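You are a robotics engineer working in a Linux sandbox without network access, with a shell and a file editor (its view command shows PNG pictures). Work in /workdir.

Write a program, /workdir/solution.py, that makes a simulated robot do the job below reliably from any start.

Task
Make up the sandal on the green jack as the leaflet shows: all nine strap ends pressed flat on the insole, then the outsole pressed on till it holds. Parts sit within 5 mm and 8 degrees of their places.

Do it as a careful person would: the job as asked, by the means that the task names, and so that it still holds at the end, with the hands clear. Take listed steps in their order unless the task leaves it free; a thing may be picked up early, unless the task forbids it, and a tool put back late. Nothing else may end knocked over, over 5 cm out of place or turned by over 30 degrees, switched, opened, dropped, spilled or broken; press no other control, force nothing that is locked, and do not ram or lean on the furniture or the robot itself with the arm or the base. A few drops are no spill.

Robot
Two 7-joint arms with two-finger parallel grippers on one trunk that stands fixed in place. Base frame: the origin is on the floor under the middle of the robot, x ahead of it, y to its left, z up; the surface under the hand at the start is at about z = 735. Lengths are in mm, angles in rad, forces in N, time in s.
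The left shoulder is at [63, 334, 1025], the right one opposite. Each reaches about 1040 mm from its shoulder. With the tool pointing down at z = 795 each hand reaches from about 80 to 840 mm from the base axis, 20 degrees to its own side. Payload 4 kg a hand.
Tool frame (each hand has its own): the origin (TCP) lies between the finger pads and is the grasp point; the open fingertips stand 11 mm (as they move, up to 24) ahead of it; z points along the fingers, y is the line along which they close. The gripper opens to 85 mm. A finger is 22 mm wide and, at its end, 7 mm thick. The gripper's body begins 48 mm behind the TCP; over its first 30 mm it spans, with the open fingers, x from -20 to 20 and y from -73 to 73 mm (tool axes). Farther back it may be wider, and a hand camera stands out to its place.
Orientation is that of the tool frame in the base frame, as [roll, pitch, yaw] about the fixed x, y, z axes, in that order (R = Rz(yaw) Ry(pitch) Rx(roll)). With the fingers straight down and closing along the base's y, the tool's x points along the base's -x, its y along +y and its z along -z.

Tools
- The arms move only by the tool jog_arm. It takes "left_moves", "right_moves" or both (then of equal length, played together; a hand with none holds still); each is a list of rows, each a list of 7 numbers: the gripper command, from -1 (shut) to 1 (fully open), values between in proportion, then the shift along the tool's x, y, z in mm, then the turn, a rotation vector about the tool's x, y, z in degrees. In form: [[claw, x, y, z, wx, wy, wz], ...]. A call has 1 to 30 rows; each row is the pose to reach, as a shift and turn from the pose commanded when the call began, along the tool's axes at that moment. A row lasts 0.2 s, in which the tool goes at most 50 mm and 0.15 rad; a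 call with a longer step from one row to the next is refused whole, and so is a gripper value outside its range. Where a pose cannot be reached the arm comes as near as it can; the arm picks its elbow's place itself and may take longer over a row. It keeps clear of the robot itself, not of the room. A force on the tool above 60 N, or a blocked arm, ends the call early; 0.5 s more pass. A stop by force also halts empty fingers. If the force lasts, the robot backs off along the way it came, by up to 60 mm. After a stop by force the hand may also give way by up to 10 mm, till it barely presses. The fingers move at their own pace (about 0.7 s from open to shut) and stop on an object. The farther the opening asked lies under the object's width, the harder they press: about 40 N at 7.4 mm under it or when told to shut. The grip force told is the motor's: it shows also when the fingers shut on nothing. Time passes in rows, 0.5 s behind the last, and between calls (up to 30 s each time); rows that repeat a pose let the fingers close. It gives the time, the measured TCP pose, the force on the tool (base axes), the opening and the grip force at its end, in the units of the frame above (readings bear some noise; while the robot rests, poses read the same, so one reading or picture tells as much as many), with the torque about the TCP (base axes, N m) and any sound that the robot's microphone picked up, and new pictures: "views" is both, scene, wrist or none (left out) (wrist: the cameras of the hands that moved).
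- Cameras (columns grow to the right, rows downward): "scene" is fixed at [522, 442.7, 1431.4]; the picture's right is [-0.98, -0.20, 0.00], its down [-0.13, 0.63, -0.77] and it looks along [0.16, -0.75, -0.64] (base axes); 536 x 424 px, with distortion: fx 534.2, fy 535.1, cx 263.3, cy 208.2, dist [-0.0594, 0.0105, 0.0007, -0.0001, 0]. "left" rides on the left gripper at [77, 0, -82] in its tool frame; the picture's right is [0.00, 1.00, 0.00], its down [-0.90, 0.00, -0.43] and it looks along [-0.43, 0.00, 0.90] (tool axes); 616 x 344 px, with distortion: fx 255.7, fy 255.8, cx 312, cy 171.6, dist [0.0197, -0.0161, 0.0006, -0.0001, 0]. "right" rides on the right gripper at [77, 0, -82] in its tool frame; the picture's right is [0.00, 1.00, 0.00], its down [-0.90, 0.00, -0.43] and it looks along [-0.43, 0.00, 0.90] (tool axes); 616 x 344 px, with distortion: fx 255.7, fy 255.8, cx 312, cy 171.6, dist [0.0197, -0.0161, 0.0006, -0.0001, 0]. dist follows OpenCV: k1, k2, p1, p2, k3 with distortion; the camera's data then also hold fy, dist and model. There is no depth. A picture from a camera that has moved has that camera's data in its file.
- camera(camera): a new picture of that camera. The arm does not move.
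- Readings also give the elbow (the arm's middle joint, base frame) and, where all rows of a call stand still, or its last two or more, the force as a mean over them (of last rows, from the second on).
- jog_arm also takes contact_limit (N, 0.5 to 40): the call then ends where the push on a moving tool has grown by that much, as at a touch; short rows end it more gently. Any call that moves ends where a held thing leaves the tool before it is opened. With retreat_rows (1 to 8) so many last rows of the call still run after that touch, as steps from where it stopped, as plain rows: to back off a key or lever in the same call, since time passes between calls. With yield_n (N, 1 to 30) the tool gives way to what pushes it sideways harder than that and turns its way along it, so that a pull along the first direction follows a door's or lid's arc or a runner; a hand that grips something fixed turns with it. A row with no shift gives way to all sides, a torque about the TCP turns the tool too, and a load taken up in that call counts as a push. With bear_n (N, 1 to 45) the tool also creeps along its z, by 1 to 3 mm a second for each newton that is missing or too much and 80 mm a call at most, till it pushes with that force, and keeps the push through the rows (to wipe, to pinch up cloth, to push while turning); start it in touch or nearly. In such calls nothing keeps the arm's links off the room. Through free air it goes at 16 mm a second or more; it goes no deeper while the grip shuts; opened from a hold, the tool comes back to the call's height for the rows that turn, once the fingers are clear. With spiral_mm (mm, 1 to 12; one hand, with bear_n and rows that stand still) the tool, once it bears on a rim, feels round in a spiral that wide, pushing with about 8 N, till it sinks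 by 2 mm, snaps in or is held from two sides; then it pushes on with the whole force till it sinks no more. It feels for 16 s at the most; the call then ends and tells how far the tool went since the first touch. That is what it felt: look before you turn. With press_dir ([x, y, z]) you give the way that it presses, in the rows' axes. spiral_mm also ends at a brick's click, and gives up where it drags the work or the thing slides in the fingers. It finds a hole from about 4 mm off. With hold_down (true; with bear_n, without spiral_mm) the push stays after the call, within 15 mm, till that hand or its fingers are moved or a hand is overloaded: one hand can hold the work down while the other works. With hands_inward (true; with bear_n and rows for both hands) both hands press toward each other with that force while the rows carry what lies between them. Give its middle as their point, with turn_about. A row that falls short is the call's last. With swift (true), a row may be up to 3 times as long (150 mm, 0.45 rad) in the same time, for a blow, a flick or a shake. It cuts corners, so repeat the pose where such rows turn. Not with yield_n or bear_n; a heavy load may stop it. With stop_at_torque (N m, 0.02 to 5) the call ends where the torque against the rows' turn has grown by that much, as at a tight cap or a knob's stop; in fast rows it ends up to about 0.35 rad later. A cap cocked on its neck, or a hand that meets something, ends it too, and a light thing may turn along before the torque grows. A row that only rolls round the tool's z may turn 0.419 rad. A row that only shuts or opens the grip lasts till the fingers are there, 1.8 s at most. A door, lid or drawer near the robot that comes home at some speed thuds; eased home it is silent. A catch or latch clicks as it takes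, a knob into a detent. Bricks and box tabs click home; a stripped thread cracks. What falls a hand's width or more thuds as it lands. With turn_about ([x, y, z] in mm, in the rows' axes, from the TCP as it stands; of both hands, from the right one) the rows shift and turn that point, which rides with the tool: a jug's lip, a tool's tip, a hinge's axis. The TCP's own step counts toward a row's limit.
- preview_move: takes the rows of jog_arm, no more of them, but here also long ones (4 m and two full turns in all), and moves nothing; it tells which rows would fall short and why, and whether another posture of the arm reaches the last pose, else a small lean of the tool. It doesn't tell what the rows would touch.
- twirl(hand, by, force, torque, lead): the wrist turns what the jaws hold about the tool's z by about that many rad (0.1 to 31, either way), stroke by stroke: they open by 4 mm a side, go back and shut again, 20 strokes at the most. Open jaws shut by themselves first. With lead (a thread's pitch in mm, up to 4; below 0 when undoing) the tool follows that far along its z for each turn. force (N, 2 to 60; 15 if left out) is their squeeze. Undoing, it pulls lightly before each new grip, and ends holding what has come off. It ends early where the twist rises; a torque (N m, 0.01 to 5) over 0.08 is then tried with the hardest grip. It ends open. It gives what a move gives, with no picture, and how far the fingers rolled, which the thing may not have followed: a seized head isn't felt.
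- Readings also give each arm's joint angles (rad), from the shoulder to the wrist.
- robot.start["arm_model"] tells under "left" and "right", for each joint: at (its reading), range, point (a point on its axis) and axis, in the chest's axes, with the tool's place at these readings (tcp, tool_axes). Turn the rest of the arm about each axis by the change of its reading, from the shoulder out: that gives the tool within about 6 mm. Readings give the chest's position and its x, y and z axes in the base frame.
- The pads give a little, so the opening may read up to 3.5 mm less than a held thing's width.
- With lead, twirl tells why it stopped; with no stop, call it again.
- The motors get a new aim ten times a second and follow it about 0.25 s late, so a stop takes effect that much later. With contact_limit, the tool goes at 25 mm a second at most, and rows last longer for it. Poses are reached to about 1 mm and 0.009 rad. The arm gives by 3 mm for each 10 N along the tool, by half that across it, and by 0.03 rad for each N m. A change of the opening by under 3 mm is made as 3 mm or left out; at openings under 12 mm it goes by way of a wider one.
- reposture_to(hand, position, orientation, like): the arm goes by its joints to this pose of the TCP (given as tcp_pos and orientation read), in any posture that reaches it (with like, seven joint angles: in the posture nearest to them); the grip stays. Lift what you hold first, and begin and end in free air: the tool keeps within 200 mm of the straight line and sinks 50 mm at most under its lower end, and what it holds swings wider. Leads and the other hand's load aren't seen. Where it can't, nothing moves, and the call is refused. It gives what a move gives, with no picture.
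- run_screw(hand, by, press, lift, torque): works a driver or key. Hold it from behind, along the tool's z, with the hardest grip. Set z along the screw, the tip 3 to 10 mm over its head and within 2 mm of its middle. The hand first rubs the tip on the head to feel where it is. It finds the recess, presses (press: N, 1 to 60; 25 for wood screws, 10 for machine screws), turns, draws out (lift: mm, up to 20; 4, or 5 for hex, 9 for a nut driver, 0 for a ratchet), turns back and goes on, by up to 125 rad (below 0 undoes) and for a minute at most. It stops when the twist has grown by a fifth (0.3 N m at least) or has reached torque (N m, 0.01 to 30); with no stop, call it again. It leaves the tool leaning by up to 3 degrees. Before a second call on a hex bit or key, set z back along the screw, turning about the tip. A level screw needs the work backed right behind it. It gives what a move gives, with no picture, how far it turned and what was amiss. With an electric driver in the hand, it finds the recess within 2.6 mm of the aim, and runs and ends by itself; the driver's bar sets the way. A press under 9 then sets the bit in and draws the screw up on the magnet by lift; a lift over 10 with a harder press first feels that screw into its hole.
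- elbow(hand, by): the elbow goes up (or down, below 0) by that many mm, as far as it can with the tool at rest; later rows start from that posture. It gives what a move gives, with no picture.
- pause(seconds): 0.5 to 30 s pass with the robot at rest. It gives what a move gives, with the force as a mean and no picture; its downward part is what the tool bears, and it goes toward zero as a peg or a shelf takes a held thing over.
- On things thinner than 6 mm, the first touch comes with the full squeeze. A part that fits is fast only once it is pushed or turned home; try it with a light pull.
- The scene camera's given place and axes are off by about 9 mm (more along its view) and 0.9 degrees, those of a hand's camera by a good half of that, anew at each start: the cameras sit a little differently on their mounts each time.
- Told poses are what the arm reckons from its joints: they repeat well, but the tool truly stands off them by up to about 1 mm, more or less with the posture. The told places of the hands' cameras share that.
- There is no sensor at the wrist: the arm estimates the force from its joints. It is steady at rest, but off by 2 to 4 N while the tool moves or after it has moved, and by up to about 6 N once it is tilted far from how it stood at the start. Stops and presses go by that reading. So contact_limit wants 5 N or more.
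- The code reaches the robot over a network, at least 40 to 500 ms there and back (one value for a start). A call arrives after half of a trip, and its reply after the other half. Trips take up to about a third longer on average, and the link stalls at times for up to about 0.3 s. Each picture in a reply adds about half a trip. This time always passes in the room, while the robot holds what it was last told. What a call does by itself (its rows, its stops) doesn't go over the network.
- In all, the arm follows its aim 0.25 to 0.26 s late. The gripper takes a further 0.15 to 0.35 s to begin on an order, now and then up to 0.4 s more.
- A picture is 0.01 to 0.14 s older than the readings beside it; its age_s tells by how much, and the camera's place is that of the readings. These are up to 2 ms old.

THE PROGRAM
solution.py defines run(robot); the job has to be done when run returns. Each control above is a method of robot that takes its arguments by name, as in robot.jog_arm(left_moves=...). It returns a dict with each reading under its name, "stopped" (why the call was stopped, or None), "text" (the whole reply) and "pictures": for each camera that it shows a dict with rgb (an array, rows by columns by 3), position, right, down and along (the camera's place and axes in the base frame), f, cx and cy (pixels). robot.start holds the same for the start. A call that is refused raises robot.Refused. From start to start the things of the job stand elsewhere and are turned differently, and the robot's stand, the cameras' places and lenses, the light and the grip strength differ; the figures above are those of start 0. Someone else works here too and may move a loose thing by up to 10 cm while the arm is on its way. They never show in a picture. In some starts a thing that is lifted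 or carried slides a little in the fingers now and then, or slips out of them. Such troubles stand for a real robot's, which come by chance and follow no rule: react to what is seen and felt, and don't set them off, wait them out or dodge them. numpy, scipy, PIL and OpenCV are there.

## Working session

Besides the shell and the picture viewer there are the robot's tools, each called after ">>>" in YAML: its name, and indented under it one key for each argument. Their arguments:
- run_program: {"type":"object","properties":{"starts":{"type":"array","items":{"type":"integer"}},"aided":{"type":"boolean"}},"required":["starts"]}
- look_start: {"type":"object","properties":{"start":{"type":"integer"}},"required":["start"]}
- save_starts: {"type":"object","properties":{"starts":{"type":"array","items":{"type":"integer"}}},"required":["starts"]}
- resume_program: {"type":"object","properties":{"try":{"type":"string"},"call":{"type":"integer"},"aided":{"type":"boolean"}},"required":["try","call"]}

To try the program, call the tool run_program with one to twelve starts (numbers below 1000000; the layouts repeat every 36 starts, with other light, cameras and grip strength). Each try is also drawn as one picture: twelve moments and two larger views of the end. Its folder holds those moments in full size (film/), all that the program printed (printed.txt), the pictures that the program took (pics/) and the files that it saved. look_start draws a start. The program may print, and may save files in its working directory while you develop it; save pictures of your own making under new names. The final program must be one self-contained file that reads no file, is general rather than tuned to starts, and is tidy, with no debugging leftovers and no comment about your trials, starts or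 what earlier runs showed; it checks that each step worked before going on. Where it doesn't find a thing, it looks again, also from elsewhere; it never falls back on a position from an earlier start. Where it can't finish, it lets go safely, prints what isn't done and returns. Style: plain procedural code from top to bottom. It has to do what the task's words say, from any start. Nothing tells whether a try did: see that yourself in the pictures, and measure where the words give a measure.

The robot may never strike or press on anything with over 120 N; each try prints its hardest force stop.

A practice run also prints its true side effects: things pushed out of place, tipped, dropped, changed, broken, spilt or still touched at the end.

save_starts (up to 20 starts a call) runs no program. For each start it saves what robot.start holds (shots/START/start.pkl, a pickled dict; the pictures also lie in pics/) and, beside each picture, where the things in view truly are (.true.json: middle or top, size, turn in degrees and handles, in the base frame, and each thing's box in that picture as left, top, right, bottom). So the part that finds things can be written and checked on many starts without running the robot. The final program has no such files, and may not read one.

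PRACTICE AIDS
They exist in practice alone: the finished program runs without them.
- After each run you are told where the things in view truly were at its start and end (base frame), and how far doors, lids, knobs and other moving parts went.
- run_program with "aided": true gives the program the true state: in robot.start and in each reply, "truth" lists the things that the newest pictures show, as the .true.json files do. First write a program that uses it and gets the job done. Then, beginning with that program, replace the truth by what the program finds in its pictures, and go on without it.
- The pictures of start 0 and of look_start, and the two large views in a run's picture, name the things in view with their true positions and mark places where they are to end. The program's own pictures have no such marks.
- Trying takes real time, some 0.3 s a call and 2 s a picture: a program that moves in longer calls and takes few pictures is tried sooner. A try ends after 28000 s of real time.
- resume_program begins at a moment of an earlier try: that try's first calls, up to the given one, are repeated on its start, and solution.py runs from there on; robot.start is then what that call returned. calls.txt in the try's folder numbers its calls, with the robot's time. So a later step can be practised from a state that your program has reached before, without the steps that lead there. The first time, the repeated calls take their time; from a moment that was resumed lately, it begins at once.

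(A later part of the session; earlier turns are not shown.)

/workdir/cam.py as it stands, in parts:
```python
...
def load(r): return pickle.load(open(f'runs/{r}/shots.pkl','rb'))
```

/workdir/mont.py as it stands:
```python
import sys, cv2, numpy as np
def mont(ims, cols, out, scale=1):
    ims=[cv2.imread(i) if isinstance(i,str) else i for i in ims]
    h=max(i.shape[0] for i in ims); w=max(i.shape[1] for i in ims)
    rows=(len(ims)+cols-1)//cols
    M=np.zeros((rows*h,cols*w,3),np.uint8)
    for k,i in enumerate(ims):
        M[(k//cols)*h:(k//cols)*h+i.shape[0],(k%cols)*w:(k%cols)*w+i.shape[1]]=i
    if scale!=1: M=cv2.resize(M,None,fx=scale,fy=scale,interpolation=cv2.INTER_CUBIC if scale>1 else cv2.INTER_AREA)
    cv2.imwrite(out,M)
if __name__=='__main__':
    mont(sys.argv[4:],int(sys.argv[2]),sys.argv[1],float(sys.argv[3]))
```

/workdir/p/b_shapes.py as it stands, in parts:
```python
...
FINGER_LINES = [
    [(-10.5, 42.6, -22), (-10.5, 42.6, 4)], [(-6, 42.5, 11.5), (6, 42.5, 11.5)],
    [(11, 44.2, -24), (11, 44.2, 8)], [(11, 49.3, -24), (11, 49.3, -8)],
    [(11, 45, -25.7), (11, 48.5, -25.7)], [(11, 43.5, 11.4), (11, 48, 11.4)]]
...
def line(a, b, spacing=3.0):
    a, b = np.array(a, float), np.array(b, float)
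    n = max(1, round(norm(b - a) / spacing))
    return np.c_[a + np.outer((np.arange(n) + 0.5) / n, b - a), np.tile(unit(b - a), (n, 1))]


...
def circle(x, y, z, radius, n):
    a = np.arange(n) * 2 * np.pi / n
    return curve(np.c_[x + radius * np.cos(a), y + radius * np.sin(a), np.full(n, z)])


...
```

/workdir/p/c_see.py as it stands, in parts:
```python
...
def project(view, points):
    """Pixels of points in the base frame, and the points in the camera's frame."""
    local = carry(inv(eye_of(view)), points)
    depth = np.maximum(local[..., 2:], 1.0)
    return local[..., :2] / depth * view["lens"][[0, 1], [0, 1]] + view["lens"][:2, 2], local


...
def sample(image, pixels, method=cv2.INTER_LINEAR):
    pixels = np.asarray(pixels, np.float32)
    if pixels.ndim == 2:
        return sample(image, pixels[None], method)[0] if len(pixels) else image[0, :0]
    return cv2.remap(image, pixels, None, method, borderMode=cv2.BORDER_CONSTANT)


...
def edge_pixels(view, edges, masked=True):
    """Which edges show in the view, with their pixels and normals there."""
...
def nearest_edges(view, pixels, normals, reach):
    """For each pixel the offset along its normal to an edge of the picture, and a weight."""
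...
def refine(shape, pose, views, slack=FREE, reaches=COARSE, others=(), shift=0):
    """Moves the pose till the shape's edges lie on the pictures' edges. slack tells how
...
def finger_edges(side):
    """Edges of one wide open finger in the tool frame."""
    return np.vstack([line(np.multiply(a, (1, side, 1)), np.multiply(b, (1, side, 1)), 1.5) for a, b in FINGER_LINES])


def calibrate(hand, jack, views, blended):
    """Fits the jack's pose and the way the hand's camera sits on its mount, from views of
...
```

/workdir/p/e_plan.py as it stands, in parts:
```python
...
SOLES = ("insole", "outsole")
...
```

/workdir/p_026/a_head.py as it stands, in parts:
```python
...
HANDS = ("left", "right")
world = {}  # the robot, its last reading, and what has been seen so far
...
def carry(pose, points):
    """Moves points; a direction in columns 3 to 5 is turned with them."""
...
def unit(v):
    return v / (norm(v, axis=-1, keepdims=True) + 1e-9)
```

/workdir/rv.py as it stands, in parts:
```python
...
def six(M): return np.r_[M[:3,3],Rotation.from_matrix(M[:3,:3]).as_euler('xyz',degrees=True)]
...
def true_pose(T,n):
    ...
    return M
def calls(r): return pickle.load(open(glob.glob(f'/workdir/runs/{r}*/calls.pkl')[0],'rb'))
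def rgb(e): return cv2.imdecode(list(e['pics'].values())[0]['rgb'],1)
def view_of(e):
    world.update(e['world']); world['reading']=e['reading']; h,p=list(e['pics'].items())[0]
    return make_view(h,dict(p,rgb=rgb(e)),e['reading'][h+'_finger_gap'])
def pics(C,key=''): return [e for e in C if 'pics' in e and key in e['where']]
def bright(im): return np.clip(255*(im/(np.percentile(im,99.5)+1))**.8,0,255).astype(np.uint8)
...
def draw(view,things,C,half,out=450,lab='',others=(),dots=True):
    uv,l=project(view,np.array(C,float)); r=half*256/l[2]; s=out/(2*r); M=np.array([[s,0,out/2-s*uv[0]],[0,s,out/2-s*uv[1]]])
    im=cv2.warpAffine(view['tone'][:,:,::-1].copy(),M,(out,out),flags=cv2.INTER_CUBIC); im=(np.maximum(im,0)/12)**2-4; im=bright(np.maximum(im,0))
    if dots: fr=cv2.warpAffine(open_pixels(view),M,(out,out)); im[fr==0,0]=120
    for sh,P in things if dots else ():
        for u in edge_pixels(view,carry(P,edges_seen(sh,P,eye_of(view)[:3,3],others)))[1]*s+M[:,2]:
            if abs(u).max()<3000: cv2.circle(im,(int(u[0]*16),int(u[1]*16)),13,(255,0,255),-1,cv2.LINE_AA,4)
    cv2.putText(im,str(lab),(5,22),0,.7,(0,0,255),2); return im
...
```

```bash
cd /workdir && cat > f.sh <<'E'
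#!/bin/bash
awk -v a=$2 -v b=$3 '$1>=a && $1<=b' /workdir/runs/$1/log.txt | cut -c1-230 | sed 's/  */ /g; s/: the force on the tool changed by as much as was a/ dF/; s/sound: None//; s/\[ /[/g; s/ \]/]/g'
E
chmod +x f.sh; ./f.sh 030_start14 0 90; echo; ./f.sh 030_start32 47 80 | grep -v search; ./f.sh 030_start32 150 190; echo; ./f.sh 030_start13 245 275
```

```text
28 56s search jack 0.49 [634.3 -153.5 734.3 0. -0. 3.] 
37 81s calibrate left [635.2 -152.1 3.3] [-0.9 -3.1 8.1 -0.4 0.1 -0.4]
47 112s calibrate right [635.4 -152. 3.5] [-1.7 -3.6 8.4 -0.7 -0.1 -0.]
47 112s search upper 0.49 [601.9 31.7 769.3 -0.9 0.1 -56.8] err [-0.3 0.4 -0.1 -0.9 0.2 1.4] tilt 0
47 112s search last 0.76 [609.1 -249. 784.7 -0.5 -0.4 24.9] err [0.5 0.9 -1.3 -0.5 -0.4 -0.1] tilt 0
47 112s search insole 0.93 [777.3 -307.9 746.9 -0.4 -0.2 -86.2] err [-0.2 -0.7 -2.1 -0.4 -0.2 -0.2] tilt 0
47 112s search outsole 0.92 [769.9 -1.3 741.8 -1.4 -0. -91.5] err [-0.7 -0.2 -0.2 -1.4 -0. 0.5] tilt 0
53 133s measure upper 0.16 rel [-22.4 185.7 34.5 0.1 0.1 -61.7] err [-0.6 0.4 -0.6 0.1 0.3 0.1] tilt 0
53 133s search upper 0.16 [601.9 31.9 769.3 0.8 0.3 -58.2] err [-0.5 0.4 -0.1 0.8 0.4 0.1] tilt 0
53 133s measure upper 0.16 rel [-22.4 185.7 34.6 0.4 0.2 -61.6] err [-0.6 0.4 -0.5 0.4 0.3 0.2] tilt 0
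78 179s search upper 0.53 [602.1 30.9 768.6 0.5 -0.4 -59.] err [0.5 0. -0.8 0.5 -0.3 -0.8] tilt 0
85 201s measure upper 0.15 rel [-22.6 185.5 34.5 0.1 -0. -61.7] err [-0.5 0.1 -0.6 0.1 0.1 0.1] tilt 0
85 201s search upper 0.16 [589.7 26.2 770.1 0.1 -0.6 -76.] err [-2.1 -12.9 0.7 0.1 -0.5 -17.7] tilt 0
85 201s measure upper 0.16 rel [-34.8 181.1 36.1 0.2 -0.8 -79.5] err [-2.4 -12.7 1. 0.2 -0.7 -17.8] tilt 0

47 109s calibrate right [748.2 55.4 30.9] [-1.5 -0.5 15.8 -0.4 0.4 -0.1]
47 109s stopover left (array([618., -229., 741., 0., 0., 0.]), 'roll -0 pitch -40 yaw 18 flip 0 cost 14.1')
54 138s measure insole 0.87 rel [103.9 -166.9 14.3 -1.3 -0. -98.] err [0.5 -0.7 -0.4 -1.3 -0. -0.3] tilt 0
54 138s stopover left (array([618., -229., 741., 0., 0., 0.]), 'roll -0 pitch -40 yaw 30 flip 0 cost 16.6')
62 157s grip insole left True score 0.78 gap 46.1 roll -0 pitch -40 yaw 30 flip 0 cost 16.6
66 164s held True 0.76 gap 46.1 rel [-258.1 -180.9 156.7 0.6 1.6 -37.] err [0.5 -0.5 -1. 0.6 1.6 -0.3] tilt 1
69 169s held True 0.83 gap 46.1 rel [-255.2 -178.1 40.9 -0.2 0.3 -30.6] err [0.4 0.4 -0.8 -0.2 0.3 0.1] tilt 0
74 175s free_sole/bring/lay left stop: row 7 (left hand) dFs  F [-0.5, 0.1, 2.0] at [568.6, -232.3, 758.5] gap 46.1
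76 181s lay True
150 315s measure last 0.53 rel [5.2 1.3 82.1 1.4 1. -0.] err [1.8 -0.8 -0.6 1.4 1. 0.9] tilt 0
150 315s search last 0.48 [752.1 59.5 816.5 0.4 1.9 31.3] err [2.1 -0.6 -0.5 0.4 1.9 1.3] tilt 0
150 315s measure last 0.53 rel [5.2 1.4 82.4 0.9 2. -0.1] err [1.8 -0.8 -0.3 0.9 2. 0.8] tilt 0
150 315s measure upper 0.47 rel [7.2 -1.2 84.5 0.7 -0.1 0.2] err [1.6 -0.6 -0.6 0.5 -0. 0.5] tilt 0
150 315s PLACED last u[5.6 -0.6 85.1 -0.3] l[3.4 2.1 82.7 -0.9] [125.0, 125.0, 125.0, 125.0, 125.0, 125.0, 125.0, 125.0, 125.0]
156 328s measure insole 0.83 rel [-257.2 -177.7 0.4 0.4 0.2 -30.8] err [1.7 -0.1 -2.2 0.4 0.2 0.1] tilt 0
156 328s stopover right (array([516., -79., 741., 0., 0., 0.]), 'roll 0 pitch 0 yaw 6 flip 0 cost 5.5')
162 350s grip insole right True score 0.61 gap 44.0 roll 0 pitch 0 yaw 6 flip 0 cost 5.5
166 356s held True 0.71 gap 44.0 rel [-268.5 2. 152.9 0.6 0.2 -28.7] err [0.8 0.2 -2.8 0.6 0.2 0.2] tilt 1
169 361s held True 0.68 gap 44.0 rel [-268.3 4.7 42.2 -0.5 -0.6 -30.4] err [0.6 -0.3 -2.5 -0.5 -0.6 0.5] tilt 2
176 373s lay True
183 384s measure insole 0.77 rel [-266.8 3.3 0.3 1.7 0.4 -30.9] err [1.5 0.2 -2.4 1.7 0.4 0.] tilt 0
183 384s stopover None None
184 418s END u[5.5 -0.3 84.7 0.1] l[3.4 2.1 82.7 -0.9] [None, None, None, None, None, None, None, None, None] cpu 76.127797557

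246 408s bond/place/bring/grip left stop: row 3 (left hand): the held thing left the tool; the commanded pose i  F [-1.2, 1.0, -0.4] at [755.3, -102.0, 760.7] gap 38.4
247 412s grip outsole left True score 0.80 gap 38.4 roll -0 pitch -30 yaw -0 flip 0 cost -1.2
251 418s held True 0.64 gap 38.4 rel [8.6 -0.5 161.6 0. 1.7 0.5] err [0.2 0.2 -0.1 0. 1.7 1.1] tilt 2
253 419s held True 0.70 gap 38.4 rel [6.6 0.5 159.9 -0.2 1.5 -0.3] err [2.5 -0. -0.8 -0.2 1.5 1.2] tilt 2
260 432s lay True
266 440s measure outsole 0.82 rel [1.4 -0.7 124.6 0.2 0. -2.2] err [-0.9 0. -1.1 0.2 0. -0.6] tilt 0
273 450s grip outsole left True score 0.73 gap 58.4 roll -0 pitch -30 yaw -0 flip 0 cost -1.2
```

```bash
cd /workdir && export OMP_NUM_THREADS=1 OPENBLAS_NUM_THREADS=1 && grep -h calibrate runs/0{26,27,30}_start32/log.txt | cut -c1-120; cat > t2.py <<'E'
exec(open("rv.py").read())
C=calls('030_start14'); E=pics(C,'close_views')[:3]; ims=[]
for e in E:
    v=view_of(e); U=true_pose(e['truth'],'upper'); ims.append(draw(v,[],U[:3,3],90,400,e['n'],dots=False))
    px=project(v,carry(U,world['shapes']['upper']['spots']))[0]; r,g,b=(np.log(sample(v['tone'],px))*2).T; print((r-g).round(1),(r-b).round(1))
mont(ims,3,'v/b.png',1)
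C=calls('030_start32'); E=pics(C); V=[view_of(e) for e in E[:20]]; view_of(E[21]); ims=[]
for h in HANDS:
    W=[v for v in V if v['hand']==h]; b=dict(W[-1],tone=np.mean([v['tone'] for v in W],0)); b.pop('key',None)
    im=bright(np.maximum((b['tone'][:,:,::-1]/12)**2-4,0)); im=(255*(im/255.)**.6).astype(np.uint8); im=cv2.resize(im,None,fx=3,fy=3,interpolation=cv2.INTER_CUBIC)
    for s in (-1,1):
        for u in project(b,carry(b['tool'],finger_edges(s))[:,:3])[0]*3+1: cv2.circle(im,(int(u[0]),int(u[1])),1,(255,0,255),-1)
    ims.append(im[450:900,324:1524])
cv2.imwrite('v/a.png',np.vstack([cv2.imread('v/b.png')]+ims))
E
python t2.py
```

```text
37 77s calibrate left [746.   54.8  30.7] [-0.8 -5.1  2.3 -0.5  0.2  0.1]
47 106s calibrate right [748.3  55.2  30.7] [-1.3 -0.3 15.5 -0.3  0.4 -0. ]
37 79s calibrate left [745.9  54.7  30.6] [-0.6 -5.1  2.1 -0.5  0.1  0.2]
47 108s calibrate right [748.3  55.4  30.8] [-1.6 -0.4 15.8 -0.3  0.4 -0.2]
37 78s calibrate left [746.   54.8  30.7] [-0.7 -5.1  2.1 -0.5  0.1  0.1]
47 109s calibrate right [748.2  55.4  30.9] [-1.5 -0.5 15.8 -0.4  0.4 -0.1]
[-0.2 -0.2 -0.2 -0.2 -0.2 -0.1 -0.1 -0.1 -0.1 -0.1 -0.1 -0.1 -0.1 -0.1 -0.1 -0.1 -0.1  0. ] [-0.3 -0.1 -0.3 -0.2 -0.1 -0.   0.1  0.1  0.1  0.1  0.1  0.1  0.1  0.1  0.1  0.1 -0.   0.5]
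[-0.1 -0.2 -0.1 -0.2 -0.2 -0.2 -0.2 -0.2 -0.1 -0.2 -0.  -0.  -0.1 -0.  -0.1 -0.1 -0.1 -0.1] [ 0.  -0.1 -0.  -0.2 -0.2 -0.2 -0.2 -0.1  0.7  0.6  0.7  0.7  0.1  0.3  0.1  0.1  0.1  0.1]
[-0.2 -0.2 -0.2 -0.2 -0.2 -0.2 -0.2 -0.2 -0.1 -0.1 -0.1 -0.1 -0.1 -0.1 -0.1 -0.1 -0.1 -0.1] [-0.1 -0.2 -0.1 -0.2 -0.2 -0.3 -0.3 -0.3  0.1  0.1  0.1  0.1  0.   0.1  0.1  0.1  0.  -0. ]
```

View /workdir/v/a.png

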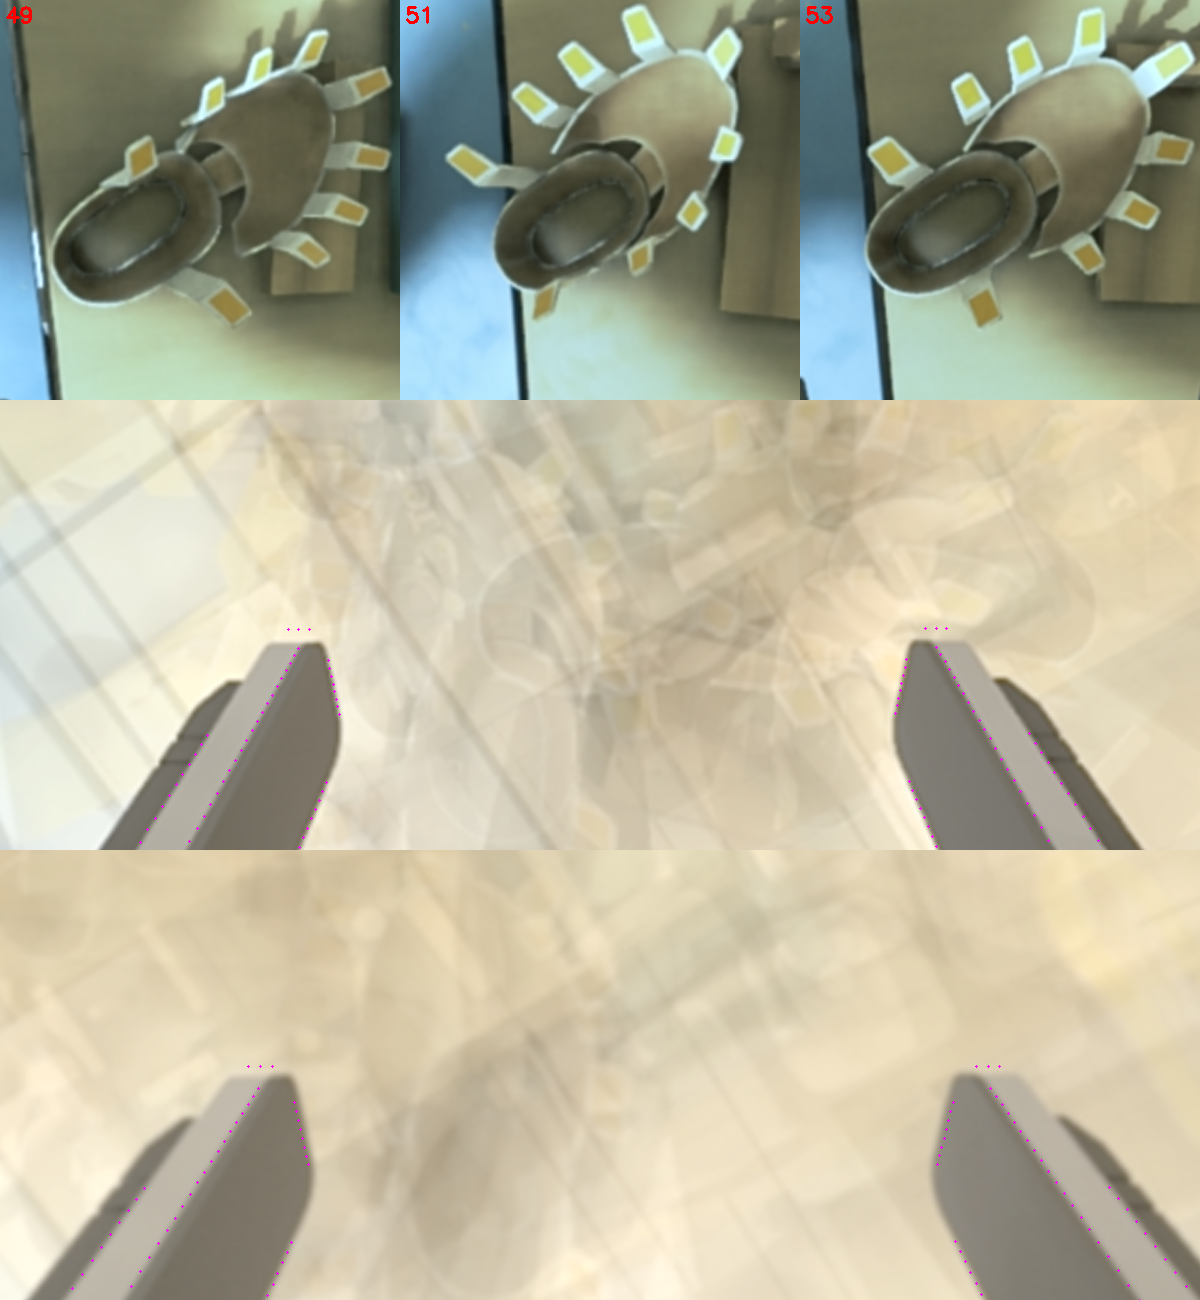

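```bash
cd /workdir && export OMP_NUM_THREADS=1 OPENBLAS_NUM_THREADS=1 && cat > t2.py <<'E'
exec(open("rv.py").read())
seen=set()
for d in sorted(glob.glob('runs/02[567]_start*')+glob.glob('runs/030*'))[::-1]:
    s=d.split('start')[1]
    if s in seen: continue
    seen.add(s)
    C=pickle.load(open(d+'/calls.pkl','rb')); E=pics(C); V=[view_of(e) for e in E[:20]]; view_of(E[21]); o=[]
    for h in HANDS:
        W=[v for v in V if v['hand']==h]; b=dict(W[-1],tone=np.mean([v['tone'] for v in W],0)); b.pop('key',None)
        f=np.log(sample(b['tone'],project(b,carry(b['tool'],[(11,s*46.7,z) for s in(-1,1) for z in range(-20,5,3)]))[0])).mean(0)*2
        t=np.log(np.array([v['tone'][:200:4,::4] for v in W]).reshape(-1,3).clip(20))*2
        t=np.median(-np.diff(t),0)
        res=[]
        for k,(a,c) in enumerate(FINGER_LINES):
            r=[]
            for sd in (-1,1):
                _,px,nm=edge_pixels(b,carry(b['tool'],line(np.multiply(a,(1,sd,1)),np.multiply(c,(1,sd,1)),1.5)),False)
                if len(px): r.append(sd*np.median(nearest_edges(b,px,nm,5)[0]))
            res.append(np.mean(r) if r else np.nan)
        o.append(f"{h[0]} f{(-np.diff(f)*100).round().astype(int)} t{(t*100).round().astype(int)} z{world['mount_error'][h][2,3]:.0f} {np.array(res)}")
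    print(s,*o)
E
python t2.py | sed 's/  */ /g; s/\[ /[/g'
```

```text
4 l f[8 16] t[13 35] z4 [0.2 0.1 0.2 -0.1 1.2 -4.6] r f[9 18] t[13 39] z9 [0. 0. 0.5 -0.1 1.2 -3.7]
32 l f[6 14] t[15 37] z2 [0.3 0.2 0.1 0. 1.2 -4.2] r f[8 16] t[17 39] z16 [-0.1 1.9 0.3 -0.3 -3.2 -2.8]
14 l f[7 16] t[11 31] z8 [0.3 0.3 0. -0. 1.7 -4.4] r f[-19 2] t[-12 24] z8 [0.4 0.6 0.1 0. 2.3 -4.4]
13 l f[3 9] t[8 22] z4 [0.2 0.4 0. -0. 2. -4. ] r f[3 8] t[10 26] z-2 [0.2 0.4 0.1 -0. 1.8 -3.8]
12 l f[4 12] t[7 25] z-3 [0.3 -0.2 0. 0. 0.5 -4.7] r f[7 16] t[12 36] z-2 [0.3 0.5 0.1 -0. 1.9 -3.9]
10 l f[4 16] t[7 28] z-4 [0.1 -0.2 0.3 -0.1 0.5 -4.4] r f[3 16] t[8 37] z-6 [0.1 0.4 0.4 -0.1 2.1 -3.5]
8 l f[7 18] t[13 35] z-7 [0.1 -0.1 0.2 -0.1 0.7 -4. ] r f[6 17] t[18 41] z8 [0.2 0.2 0.2 -0.1 1.3 -4.6]
7 l f[7 13] t[13 29] z6 [-0.1 0.2 0.3 -0.2 1.7 -4. ] r f[9 14] t[15 36] z-7 [0.4 0.9 0. 0.1 2.7 -3.1]
33 l f[6 15] t[10 30] z15 [0.3 -0.1 0. 0. 0.8 -4.9] r f[9 18] t[15 41] z-2 [0.2 0.8 0.2 -0.1 2.9 -3.3]
3 l f[6 13] t[12 31] z-0 [-0.2 -0.3 0.4 -0.1 0.4 -4.5] r f[12 16] t[22 40] z-3 [0.2 0.7 0.2 0. 2.6 -3.5]
11 l f[9 16] t[13 32] z6 [0.4 -0.2 0. 0. -0.1 -4.4] r f[6 14] t[17 38] z1 [0.1 0.3 0.3 -0. 1.4 -4.5]
6 l f[10 18] t[13 34] z-8 [-0.2 -0.3 0.8 0. 0.2 -4.6] r f[12 19] t[13 39] z-12 [0.1 1. 0.3 -0. 3.6 -1.5]
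31 l f[4 8] t[10 24] z13 [0.2 0.7 0.1 -0. 2.9 -4. ] r f[7 10] t[13 30] z5 [-0. -0. 0.4 -0.2 0.9 -4.3]
2 l f[6 11] t[13 30] z4 [0. -0.2 0.3 0. 0.3 -4.9] r f[4 11] t[15 35] z7 [0.2 0.3 0.2 -0.1 1.3 -4.5]
1 l f[9 13] t[12 29] z8 [0.1 0.3 0.2 -0.1 1.8 -4.2] r f[6 12] t[13 33] z-3 [0.3 0.6 0. -0. 2.4 -3.8]
0 l f[3 14] t[12 32] z-8 [0.2 1.3 0. -0. 4.5 -2.1] r f[10 21] t[18 43] z9 [0.1 -0.2 0.3 -0.2 0.5 -3.1]
9 l f[-1 6] t[3 17] z-6 [0.2 0.2 0.1 -0. 1.5 -3.7] r f[4 8] t[15 30] z1 [0.3 0.7 0.1 -0. 2.6 -3.6]
34 l f[-2 4] t[5 18] z2 [-0.1 0.3 0.4 -0.1 1.9 -4. ] r f[4 10] t[15 32] z2 [0.1 -0.1 0.3 -0.1 0.4 -3.6]
20 l f[5 6] t[4 7] z5 [0.2 0.1 -0. -0.1 1.2 -4. ] r f[8 11] t[13 27] z10 [0.2 0.3 0.1 -0.1 1.5 -3.3]
```

```bash
cd /workdir && export OMP_NUM_THREADS=1 OPENBLAS_NUM_THREADS=1 && cat > t2.py <<'E'
exec(open("rv.py").read())
seen=set(); F0=list(FINGER_LINES)
VAR={'old':F0,'new':F0[:4]+[[(11,43.5,8.6),(11,48,8.6)]]}
rows=[]
for d in sorted(glob.glob('runs/02[567]_start*')+glob.glob('runs/030*'))[::-1]:
    s=d.split('start')[1]
    if s in seen: continue
    seen.add(s)
    C=pickle.load(open(d+'/calls.pkl','rb')); E=pics(C); V=[view_of(e) for e in E[:20]]; o=[]
    L=[E[i:i+3] for i in range(20,len(E)-2) if all('locate/close' in e['where'] for e in E[i:i+3]) and 'locate/close' not in E[i-1]['where']]
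    LV=[([view_of(e) for e in l],l) for l in L]
    view_of(E[21]); J=dict(world['jack'])
    for h in HANDS:
        W=[v for v in V if v['hand']==h]; b=dict(W[-1],tone=np.mean([v['tone'] for v in W],0)); b.pop('key',None); b.pop('field',None)
        for k,F in VAR.items():
            FINGER_LINES[:]=F; world['jack']={}; j=calibrate(h,J[h],W[-4:],b); world['jack']=J
            res=[]
            for a,c in (F[1],F[-1]):
                r=[]
                for sd in (-1,1):
                    _,px,nm=edge_pixels(b,carry(b['tool'],line(np.multiply(a,(1,sd,1)),np.multiply(c,(1,sd,1)),1.5)),False)
                    r.append(sd*np.median(nearest_edges(b,px,nm,5)[0]))
                res.append(np.mean(r))
            er=[]
            for vs,l in LV:
                if vs[0]['hand']!=h: continue
                for n in SOLES:
                    T=true_pose(l[-1]['truth'],n)
                    if T is not None and T[2,3]<760 and unit(project(vs[-1],T[:3,3])[1])[2]>.95:
                        er.append(refine(world['shapes'][n],T,vs)[:3,3]-T[:3,3])
            if k=='new': o.append(f"{h[0]} {np.array(res)} d{six(inv(m0)@world['mount_error'][h])[:4]} e{e0} {np.mean(er,0) if er else ''}")
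            m0=world['mount_error'][h]; e0=np.mean(er,0) if er else ''
    print(s,*o)
E
python t2.py | sed 's/  */ /g; s/\[ /[/g; s/ \]/]/g'
```

```text
4 l [0.2 -0.3] d[-0. -0.1 0.2 -0.] e[-0.3 -0.5 0.3] [-0.3 -0.5 0.2] r [0.3 -0.6] d[-0. -0.1 0.2 -0.] e 
32 l [0.2 0.1] d[0. -0. 0. -0.] e[-1. 0.5 -0.] [-1. 0.5 -0.] r [2.1 2.3] d[-0. -0. 0.1 0.] e[1.6 0.2 -2.4] [1.6 0.2 -2.5]
14 l [0.4 0.1] d[-0. -0. 0. -0.] e r [0.7 -0.] d[0.1 -0.1 0.1 -0.] e 
13 l [0.4 0.1] d[-0. -0. 0. -0.] e r [0.5 -0.1] d[-0. -0.1 0.1 -0.] e 
12 l [-0. -0.6] d[0.1 -0.2 0.2 -0.] e r [0.6 -0.1] d[0. -0.1 0.1 -0.] e 
10 l [-0.2 -0.8] d[0. -0.1 0.1 -0.] e r [0.5 0.1] d[0.1 -0. 0. -0.] e 
8 l [-0. -0.3] d[0. -0.1 0.1 -0.] e[-0.3 1. 0.] [-0.3 1. -0.1] r [0.3 -0.1] d[-0. -0.1 0.1 -0.] e 
7 l [0.2 0.4] d[-0.1 -0. -0. -0.] e[-0.2 -0.6 0.4] [-0.2 -0.5 0.4] r [0.8 0.3] d[0. 0. -0. 0.] e 
33 l [0.1 -0.2] d[-0. -0.1 0.1 -0.] e[-0.7 -0.3 0.2] [-0.7 -0.3 0.2] r [0.8 0.4] d[-0.1 0. -0. 0.] e 
3 l [-0.3 -0.7] d[0. -0. -0. -0.] e r [0.6 0.1] d[-0.1 0. 0. 0.] e[0.7 -0.5 0.5] [0.7 -0.5 0.4]
11 l [0. -0.7] d[0. -0.1 0.1 -0.] e[-0.6 1. -0.3] [-0.7 1. -0.5] r [0.4 -0.1] d[-0. -0.1 0.2 -0.] e[0.1 0.4 0.5] [0. 0.4 0.5]
6 l [-0.1 -0.4] d[0. -0.2 0.2 -0.] e r [0.8 0.8] d[-0.1 0.1 -0.2 0.] e 
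31 l [0.6 0.7] d[-0. 0.1 -0.1 0.] e r [0.2 -0.7] d[-0. -0.1 0.1 -0.] e 
2 l [-0.1 -0.7] d[-0. -0.1 0.1 -0.] e r [0.4 -0.] d[0. -0.1 0.1 -0.] e 
1 l [0.4 0.] d[-0. -0. 0.1 -0.] e r [0.6 -0.] d[0. -0. 0. -0.] e 
0 l [1.1 1.1] d[0. 0.2 -0.3 0.] e r [-0. -0.8] d[-0. -0.1 0.1 -0.] e[-0.4 -1.4 0.6] [-0.4 -1.4 0.5]
9 l [0.3 0.1] d[0. -0. 0. -0.] e r [0.8 0.2] d[-0.1 -0. 0. -0.] e 
34 l [0.4 0.1] d[0. -0.1 0.1 -0.] e r [0.1 -0.8] d[-0.1 -0.1 0.1 -0.] e 
20 l [0.2 0.1] d[-0.1 -0.1 0.1 -0.] e r [0.5 -0.3] d[-0. -0.1 0.1 -0.] e 
```

```bash
cd /workdir && wc -l p/*.py hook.py && cat p/a_head.py p/b_shapes.py
```

```text
   69 p/a_head.py
  224 p/b_shapes.py
  303 p/c_see.py
  175 p/d_move.py
  120 p/e_plan.py
  126 p/f_find.py
  202 p/g_place.py
  129 p/h_press.py
   45 p/i_run.py
   88 hook.py
 1481 total
"""Lasts a sandal on the jack: upper, last, insole, nine strap ends, outsole.

Parts are found by matching edge models in the hand cameras' pictures. Poses are 4 x 4
matrices in mm, angles are in degrees. A part's own frame lies at its middle, with x
toward the toe and z toward the sole.
"""
from itertools import product

import cv2
import numpy as np
from numpy.linalg import inv, norm
from scipy.interpolate import CubicSpline, PchipInterpolator
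from scipy.ndimage import distance_transform_edt
from scipy.spatial.transform import Rotation

TABLE = 735.0
HANDS = ("left", "right")
world = {}  # the robot, its last reading, and what has been seen so far


# ---------------------------------------------------------------------------- geometry

def frame(position=(0, 0, 0), angles=(0, 0, 0)):
    pose = np.eye(4)
    pose[:3, :3] = Rotation.from_euler("xyz", angles, degrees=True).as_matrix()
    pose[:3, 3] = position
    return pose


def twist(shift, turn):
    pose = frame(shift)
    pose[:3, :3] = Rotation.from_rotvec(turn, degrees=True).as_matrix()
    return pose


def turn_of(pose):
    return Rotation.from_matrix(pose[..., :3, :3]).as_rotvec(degrees=True)


def pointing_down(position, yaw):
    return frame(position, (0, 180, yaw))


def raised(pose, height):
    return frame((0, 0, height)) @ pose


def backed(pose, distance):
    return pose @ frame((0, 0, -distance))


def apart(a, b):
    """Distance and angle between two poses."""
    return norm(a[:3, 3] - b[:3, 3]), norm(turn_of(inv(a) @ b))


def carry(pose, points):
    """Moves points; a direction in columns 3 to 5 is turned with them."""
    points = np.asarray(points, float)
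    moved = points[..., :3] @ pose[:3, :3].T + pose[:3, 3]
    if points.shape[-1] == 3:
        return moved
    return np.concatenate([moved, points[..., 3:] @ pose[:3, :3].T], -1)


def unit(v):
    return v / (norm(v, axis=-1, keepdims=True) + 1e-9)


# ------------------------------------------------------------------------------ shapes
# A shape has edges (point and tangent), a skin (mesh lines with normals, for the outlines of
# round parts), a voxel grid of its material with the distances to it, some points of its
# hull, and spots that show its colour.

ROOM = 15  # distances are told up to this

JACK_BOXES = [
    (-88.4, 88.4, -43.7, 43.7, 0, 14), (-71.8, 16.3, -28.5, 28.5, 14, 49.8),
    (-44.4, -2.9, -29, -23.2, 49.8, 56.7), (-44.4, -2.9, 23.2, 29, 49.8, 56.7),
    (-68.5, -61, -17.8, 17.8, 49.8, 56.7), (41.3, 54.7, -11.6, 11.6, 14, 73.1),
    (30.3, 41.9, -42.7, -36.3, 14, 105.4), (30.3, 41.9, 36.3, 42.7, 14, 105.4)]
JACK_BOLT = [80.2, 35.9, 17.7, 5.0]
HAND_BOXES = [(-20, 20, -42, 42, -98, -48), (-12, 12, -70, 70, -90, -55), (-56, -20, -15, 15, -118, -79),
              (38, 102, -16, 16, -120, -76), (38, 86, -48, 48, -170, -140)]
FINGER_LINES = [
    [(-10.5, 42.6, -22), (-10.5, 42.6, 4)], [(-6, 42.5, 11.5), (6, 42.5, 11.5)],
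    [(11, 44.2, -24), (11, 44.2, 8)], [(11, 49.3, -24), (11, 49.3, -8)],
    [(11, 45, -25.7), (11, 48.5, -25.7)], [(11, 43.5, 11.4), (11, 48, 11.4)]]

# An outline is its heel x, its toe x, and values of y round it from the toe on.
SOLE = [-71.3, 71.7, 7.2, 14.9, 20.7, 24.7, 27.3, 29.0, 29.3, 26.2, 20.6, 18.2, 20.2, 21.4, 19.9, 16.9, 12.6, 6.8,
        -0.3, -7.5, -13.2, -17.4, -20.5, -22.5, -23.2, -23.6, -25.8, -28.9, -29.6, -26.0, -19.9, -13.4, -7.1, -0.5]
LAST_LEVELS = [-31.5, -14, 0, 12, 24, 31.5]
LAST_CONE = [
    [-56.4, 3.8, -1.4, 6.4, 9.8, 11.6, 11.7, 11.3, 9.7, 5.6, -1.5, -8.3, -11.5, -12.8, -12.9, -12.6, -11.9, -8.9],
    [-63.7, 13.5, -0.1, 11.4, 16.2, 18.2, 18.8, 17.9, 14.5, 9.2, -0.4, -10.5, -16.4, -19.2, -20.0, -20.6, -18.3, -12.1],
    [-69.2, 36.6, 0.9, 14.5, 20.9, 22.5, 21.9, 22.3, 19.3, 12.4, -0.2, -13.3, -20.5, -24.0, -25.0, -25.2, -21.8, -13.6],
    [-72.2, 65.7, 6.8, 19.9, 26.0, 26.9, 17.7, 17.6, 19.9, 12.3, -0.6, -13.1, -20.9, -22.9, -26.0, -29.3, -21.9, -7.8]]
LAST_INSETS = [-0.5, 2.2]
INSOLE_RIM = [0.3, 12.0]
OUTSOLE_LEVELS = [-7, -6.9, -3, 0, 3, 5.5, 6.9, 7]
OUTSOLE_INSETS = [10, 5, -1, -3.5, -3.9, -2.9, -1, 5]

CUP_LEVELS = [-33.9, -22.4, -11.0]
CUP_RINGS = [
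    [[5.2, 1.3], [1.6, 10.5], [-10.3, 17.1], [-26.9, 18.6], [-44.0, 16.3], [-56.2, 11.2],
     [-60.1, 1.6], [-56.4, -7.6], [-44.4, -13.5], [-27.4, -14.4], [-10.3, -13.5], [1.6, -7.7]],
    [[14.8, 1.6], [9.6, 13.8], [-5.9, 21.7], [-26.5, 23.2], [-46.7, 20.1], [-60.9, 12.2],
     [-66.2, 1.1], [-61.0, -9.5], [-46.5, -17.2], [-26.6, -21.4], [-5.9, -19.0], [9.6, -11.0]],
    [[18.3, 1.2], [12.9, 17.5], [-3.8, 27.0], [-26.5, 26.4], [-48.3, 26.0], [-65.6, 15.8],
     [-70.5, 1.8], [-66.3, -12.2], [-50.4, -22.6], [-26.6, -26.0], [-2.6, -23.9], [12.6, -14.5]]]
VAMP_RIM = [[-1.7, -27.3], [20.5, -30.2], [40.6, -26.1], [55.1, -18.1], [70.5, -2.9], [72.4, 10.2],
            [69.3, 22.7], [51.0, 32.3], [31.2, 34.6], [17.4, 33.5], [-2.6, 25.4]]
VAMP_REAR = [[3.0, -26.0, 3.8], [12.0, -20.5, 0.8], [25.0, -10.6, -2.9], [28.3, 2.0, -0.4],
             [24.9, 13.3, -1.9], [12.0, 23.1, -0.4], [2.2, 26.3, 4.1]]
VAMP_KEEL = [[45.3, 3.7, 1.3], [62.5, 8.5, 5.6]]
VAMP_TOP, FOLD_Z = 17.0, 34.5
# Straps in the leaflet's order: x and y of the fold, outward heading, width, end's length, foot z.
STRAPS = [(10.1, 33.9, 90, 12.3, 14.3, 14.5), (33, 34, 87, 12.3, 14.3, 14.5), (56.9, 30, 71, 12.3, 14.3, 14.5),
          (72.7, 9.7, 0, 12.3, 14.3, 14.5), (60, -13.6, -50, 12.3, 14.3, 14.5), (40, -26.5, -65, 12.3, 14.3, 14.5),
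          (17.2, -30.6, -90, 12.3, 14.3, 14.5), (-26.2, -25.3, -90, 14.4, 17.7, -13), (-26.1, 28, 90, 14.4, 17.7, -13)]


def line(a, b, spacing=3.0):
    a, b = np.array(a, float), np.array(b, float)
    n = max(1, round(norm(b - a) / spacing))
    return np.c_[a + np.outer((np.arange(n) + 0.5) / n, b - a), np.tile(unit(b - a), (n, 1))]


def curve(points, closed=True):
    along = np.roll(points, -1, 0) - np.roll(points, 1, 0) if closed else np.gradient(points, axis=0)
    return np.c_[points, unit(along)]


def spline(knots, n, closed=False):
    knots = np.array(knots, float)
    if closed:
        loop = np.concatenate([knots, knots[:1]])
        return CubicSpline(np.arange(len(loop)), loop, bc_type="periodic")(np.arange(n) * len(knots) / n)
    return CubicSpline(np.arange(len(knots)), knots)(np.linspace(0, len(knots) - 1, n))


def circle(x, y, z, radius, n):
    a = np.arange(n) * 2 * np.pi / n
    return curve(np.c_[x + radius * np.cos(a), y + radius * np.sin(a), np.full(n, z)])


def outline(numbers, z, n):
    heel, toe = numbers[:2]
    x = (heel + toe) / 2 + (toe - heel) / 2 * np.cos(np.arange(n) * 2 * np.pi / n)
    return np.c_[x, spline(numbers[2:], n, True), np.full(n, z)]


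def inset(points, by, closed=True):
    return points + by * np.cross((0, 0, 1), curve(points, closed)[:, 3:])


def skin_of(net):
    normals = unit(np.cross(np.gradient(net, axis=1), np.gradient(net, axis=0)))
    return np.concatenate([net, normals], -1)


def mesh_lines(net):
    """Pairs of neighbouring points of a net, with their normals."""
    skin = skin_of(net)
    return np.concatenate([np.stack(pair, 2).reshape(-1, 2, 6)
                           for pair in ((skin[1:], skin[:-1]), (skin[::2, 1:], skin[::2, :-1]))])


def loft_fill(net):
    """Material inside a stack of outlines."""
    net = np.array([inset(ring, 0.8) for ring in net[1:-1]])
    across = np.roll(net[:, ::-1], 1, 1)
    return np.concatenate([net + (across - net) * u for u in np.linspace(0, 0.5, 40)]).reshape(-1, 3)


def box_edges(x0, x1, y0, y1, z0, z1):
    corners = [(x0, y0), (x1, y0), (x1, y1), (x0, y1), (x0, y0)]
    edges = [line((*a, z), (*b, z), 5) for a, b in zip(corners, corners[1:]) for z in (z0, z1)]
    return np.vstack(edges + [line((*a, z0), (*a, z1), 6) for a in corners[:4]])


def box_fill(*box):
    steps = [np.arange(low + 0.7, high - 0.5, 0.9) for low, high in zip(box[::2], box[1::2])]
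    return np.stack(np.meshgrid(*steps), -1).reshape(-1, 3)


def box_hull(box, spacing):
    steps = [np.linspace(low, high, 2 + int((high - low) / spacing)) for low, high in zip(box[::2], box[1::2])]
    points = np.stack(np.meshgrid(*steps), -1).reshape(-1, 3)
    return points[((points == box[::2]) | (points == box[1::2])).any(1)]


def make_shape(edges, fill, skin=np.zeros((0, 2, 6)), colour=None, spots=None):
    corner = fill.min(0) - ROOM
    cells = np.round(fill - corner).astype(int)
    grid = np.zeros(cells.max(0) + ROOM + 1, bool)
    grid[tuple(cells.T)] = True
    distance = distance_transform_edt(~grid).astype(np.float32)
    hull = np.argwhere(distance == 1) + corner
    return dict(edges=np.vstack(edges), skin=skin, grid=grid, corner=corner, distance=distance,
                hull=hull[::1 + len(hull) // 700], colour=colour, spots=spots)


def jack_shape():
    x, y, z, radius = JACK_BOLT
    bolts = [circle(a * x, b * y, z, radius, 10) for a in (-1, 1) for b in (-1, 1)]
    spots = np.array([(x, y, 50 if x < 16 else 14) for x in (-50, -40, -10, 5, 62, 70) for y in (-16, 0, 16)])
    return make_shape([box_edges(*box) for box in JACK_BOXES] + bolts,
                      np.vstack([box_fill(*box) for box in JACK_BOXES]), colour="green", spots=spots)


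def last_shape():
    def net(n, levels):
        rings = [outline(numbers, z, n) for numbers, z in zip(LAST_CONE, LAST_LEVELS)]
        rings += [inset(outline(SOLE, z, n), by) for by, z in zip(LAST_INSETS, LAST_LEVELS[4:])]
        return PchipInterpolator(LAST_LEVELS, rings)(np.linspace(LAST_LEVELS[0], LAST_LEVELS[-1], levels))

    coarse = net(120, 30)
    return make_shape([curve(coarse[-1]), curve(coarse[0])[::3]], loft_fill(net(300, 75)), mesh_lines(coarse),
                      "wood", inset(coarse[-1], 8)[::5])


def insole_shape():
    top = outline(SOLE, 2, 90)
    return make_shape([curve(inset(top, by)) for by in INSOLE_RIM],
                      loft_fill([outline(SOLE, z, 300) for z in range(-2, 3)]),
                      colour="yellow", spots=inset(top, 6.5)[::3])


def outsole_shape(squeeze=1.0):
    def net(n, levels):
        rings = [inset(outline(SOLE, z, n), np.interp(z, OUTSOLE_LEVELS, OUTSOLE_INSETS)) for z in levels]
        return np.array(rings) * (1, squeeze, 1)

    return make_shape([np.zeros((0, 6))], loft_fill(net(300, np.linspace(-7, 7, 17))),
                      mesh_lines(net(120, OUTSOLE_LEVELS)), "white", net(30, [7])[0])


def strap_axes(strap):
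    """Fold point, outward direction and crosswise direction of a strap."""
    x, y, heading = strap[:3]
    out = np.array([np.cos(np.radians(heading)), np.sin(np.radians(heading)), 0])
    return np.array([x, y, FOLD_Z]), out, np.cross((0, 0, 1), out)


def strap_end(strap, flat):
    """From the fold to the tip of a strap's end, lying flat or standing open."""
    return strap[4] * (-strap_axes(strap)[1] if flat else 0.574 * strap_axes(strap)[1] + (0, 0, 0.819))


def end_edges(strap, flat):
    fold, _, across = strap_axes(strap)
    tip, half = fold + strap_end(strap, flat), across * strap[3] / 2
    corners = [fold - half, tip - 0.7 * half, tip + 0.7 * half, fold + half]
    return np.vstack([line(a, b, 2.5) for a, b in zip(corners, corners[1:])])


def upper_shape(folded=()):
    def cup(n, levels):
        return spline([np.c_[spline(ring, n, True), np.full(n, z)] for ring, z in zip(CUP_RINGS, CUP_LEVELS)], levels)

    def vamp(n, m):
        sides = spline(rim, 2 * n - 1)
        right, left = sides[:n, None], sides[::-1][:n, None]
        keel = spline([rear[4], *VAMP_KEEL, rim[5]], n)[:, None]
        u, middle = np.linspace(0, np.pi, m)[:, None], (right + left) / 2
        net = middle + (right - left) / 2 * np.cos(u) + (keel - middle) * np.sin(u) ** 0.8
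        return (net + (spline(rear, m) - net[0]) * np.linspace(1, 0, n)[:, None, None] ** 3)[:-1]

    rim = np.c_[VAMP_RIM, np.full(len(VAMP_RIM), VAMP_TOP)]
    rear = np.vstack([rim[0], VAMP_REAR, rim[-1]])
    low, high = cup(72, 2)
    edges = [curve(high), curve(inset(high, 1.6)), curve(low)[::2], curve(inset(low, 1.6))[::2],
             curve(spline(rim, 60), False), curve(inset(spline(rim, 60), 1.9, False), False),
             curve(spline(rear, 30), False)]
    walls = np.vstack([*skin_of(cup(400, 50)), *skin_of(vamp(130, 200)[:, ::-1])])
    fill, spots = [walls[:, :3] - depth * walls[:, 3:] for depth in (0.7, 1.4)], []
    u, v = [a.reshape(-1, 1) for a in np.meshgrid(np.linspace(0, 1, 70), np.linspace(-0.9, 0.9, 22))]
    for strap in STRAPS:
        fold, out, across = strap_axes(strap)
        half, foot = across * strap[3] / 2, np.array([*fold[:2], strap[5]])
        end = strap_end(strap, strap in folded)
        edges += [line(p - half, p + half, 4) for p in (foot, fold)] + [end_edges(strap, strap in folded)]
        edges += [line(foot + side, fold + side, 3.5) for side in (-half, half)]
        for thick, up in ((-0.4 * out, 0), (0.4 * out, 1.0 * (strap in folded))):
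            fill += [foot + (fold - foot) * u + v * half + thick,
                     fold + end * u + v * half * (1 - 0.3 * u) + thick + (0, 0, up)]
        spots += [(foot + fold) / 2, (foot + 4 * fold) / 5]
    skin = np.vstack([mesh_lines(cup(60, 10)), mesh_lines(vamp(20, 24)[:, ::-1])])
    return make_shape(edges, np.vstack(fill), skin, "pale", np.array(spots))
```

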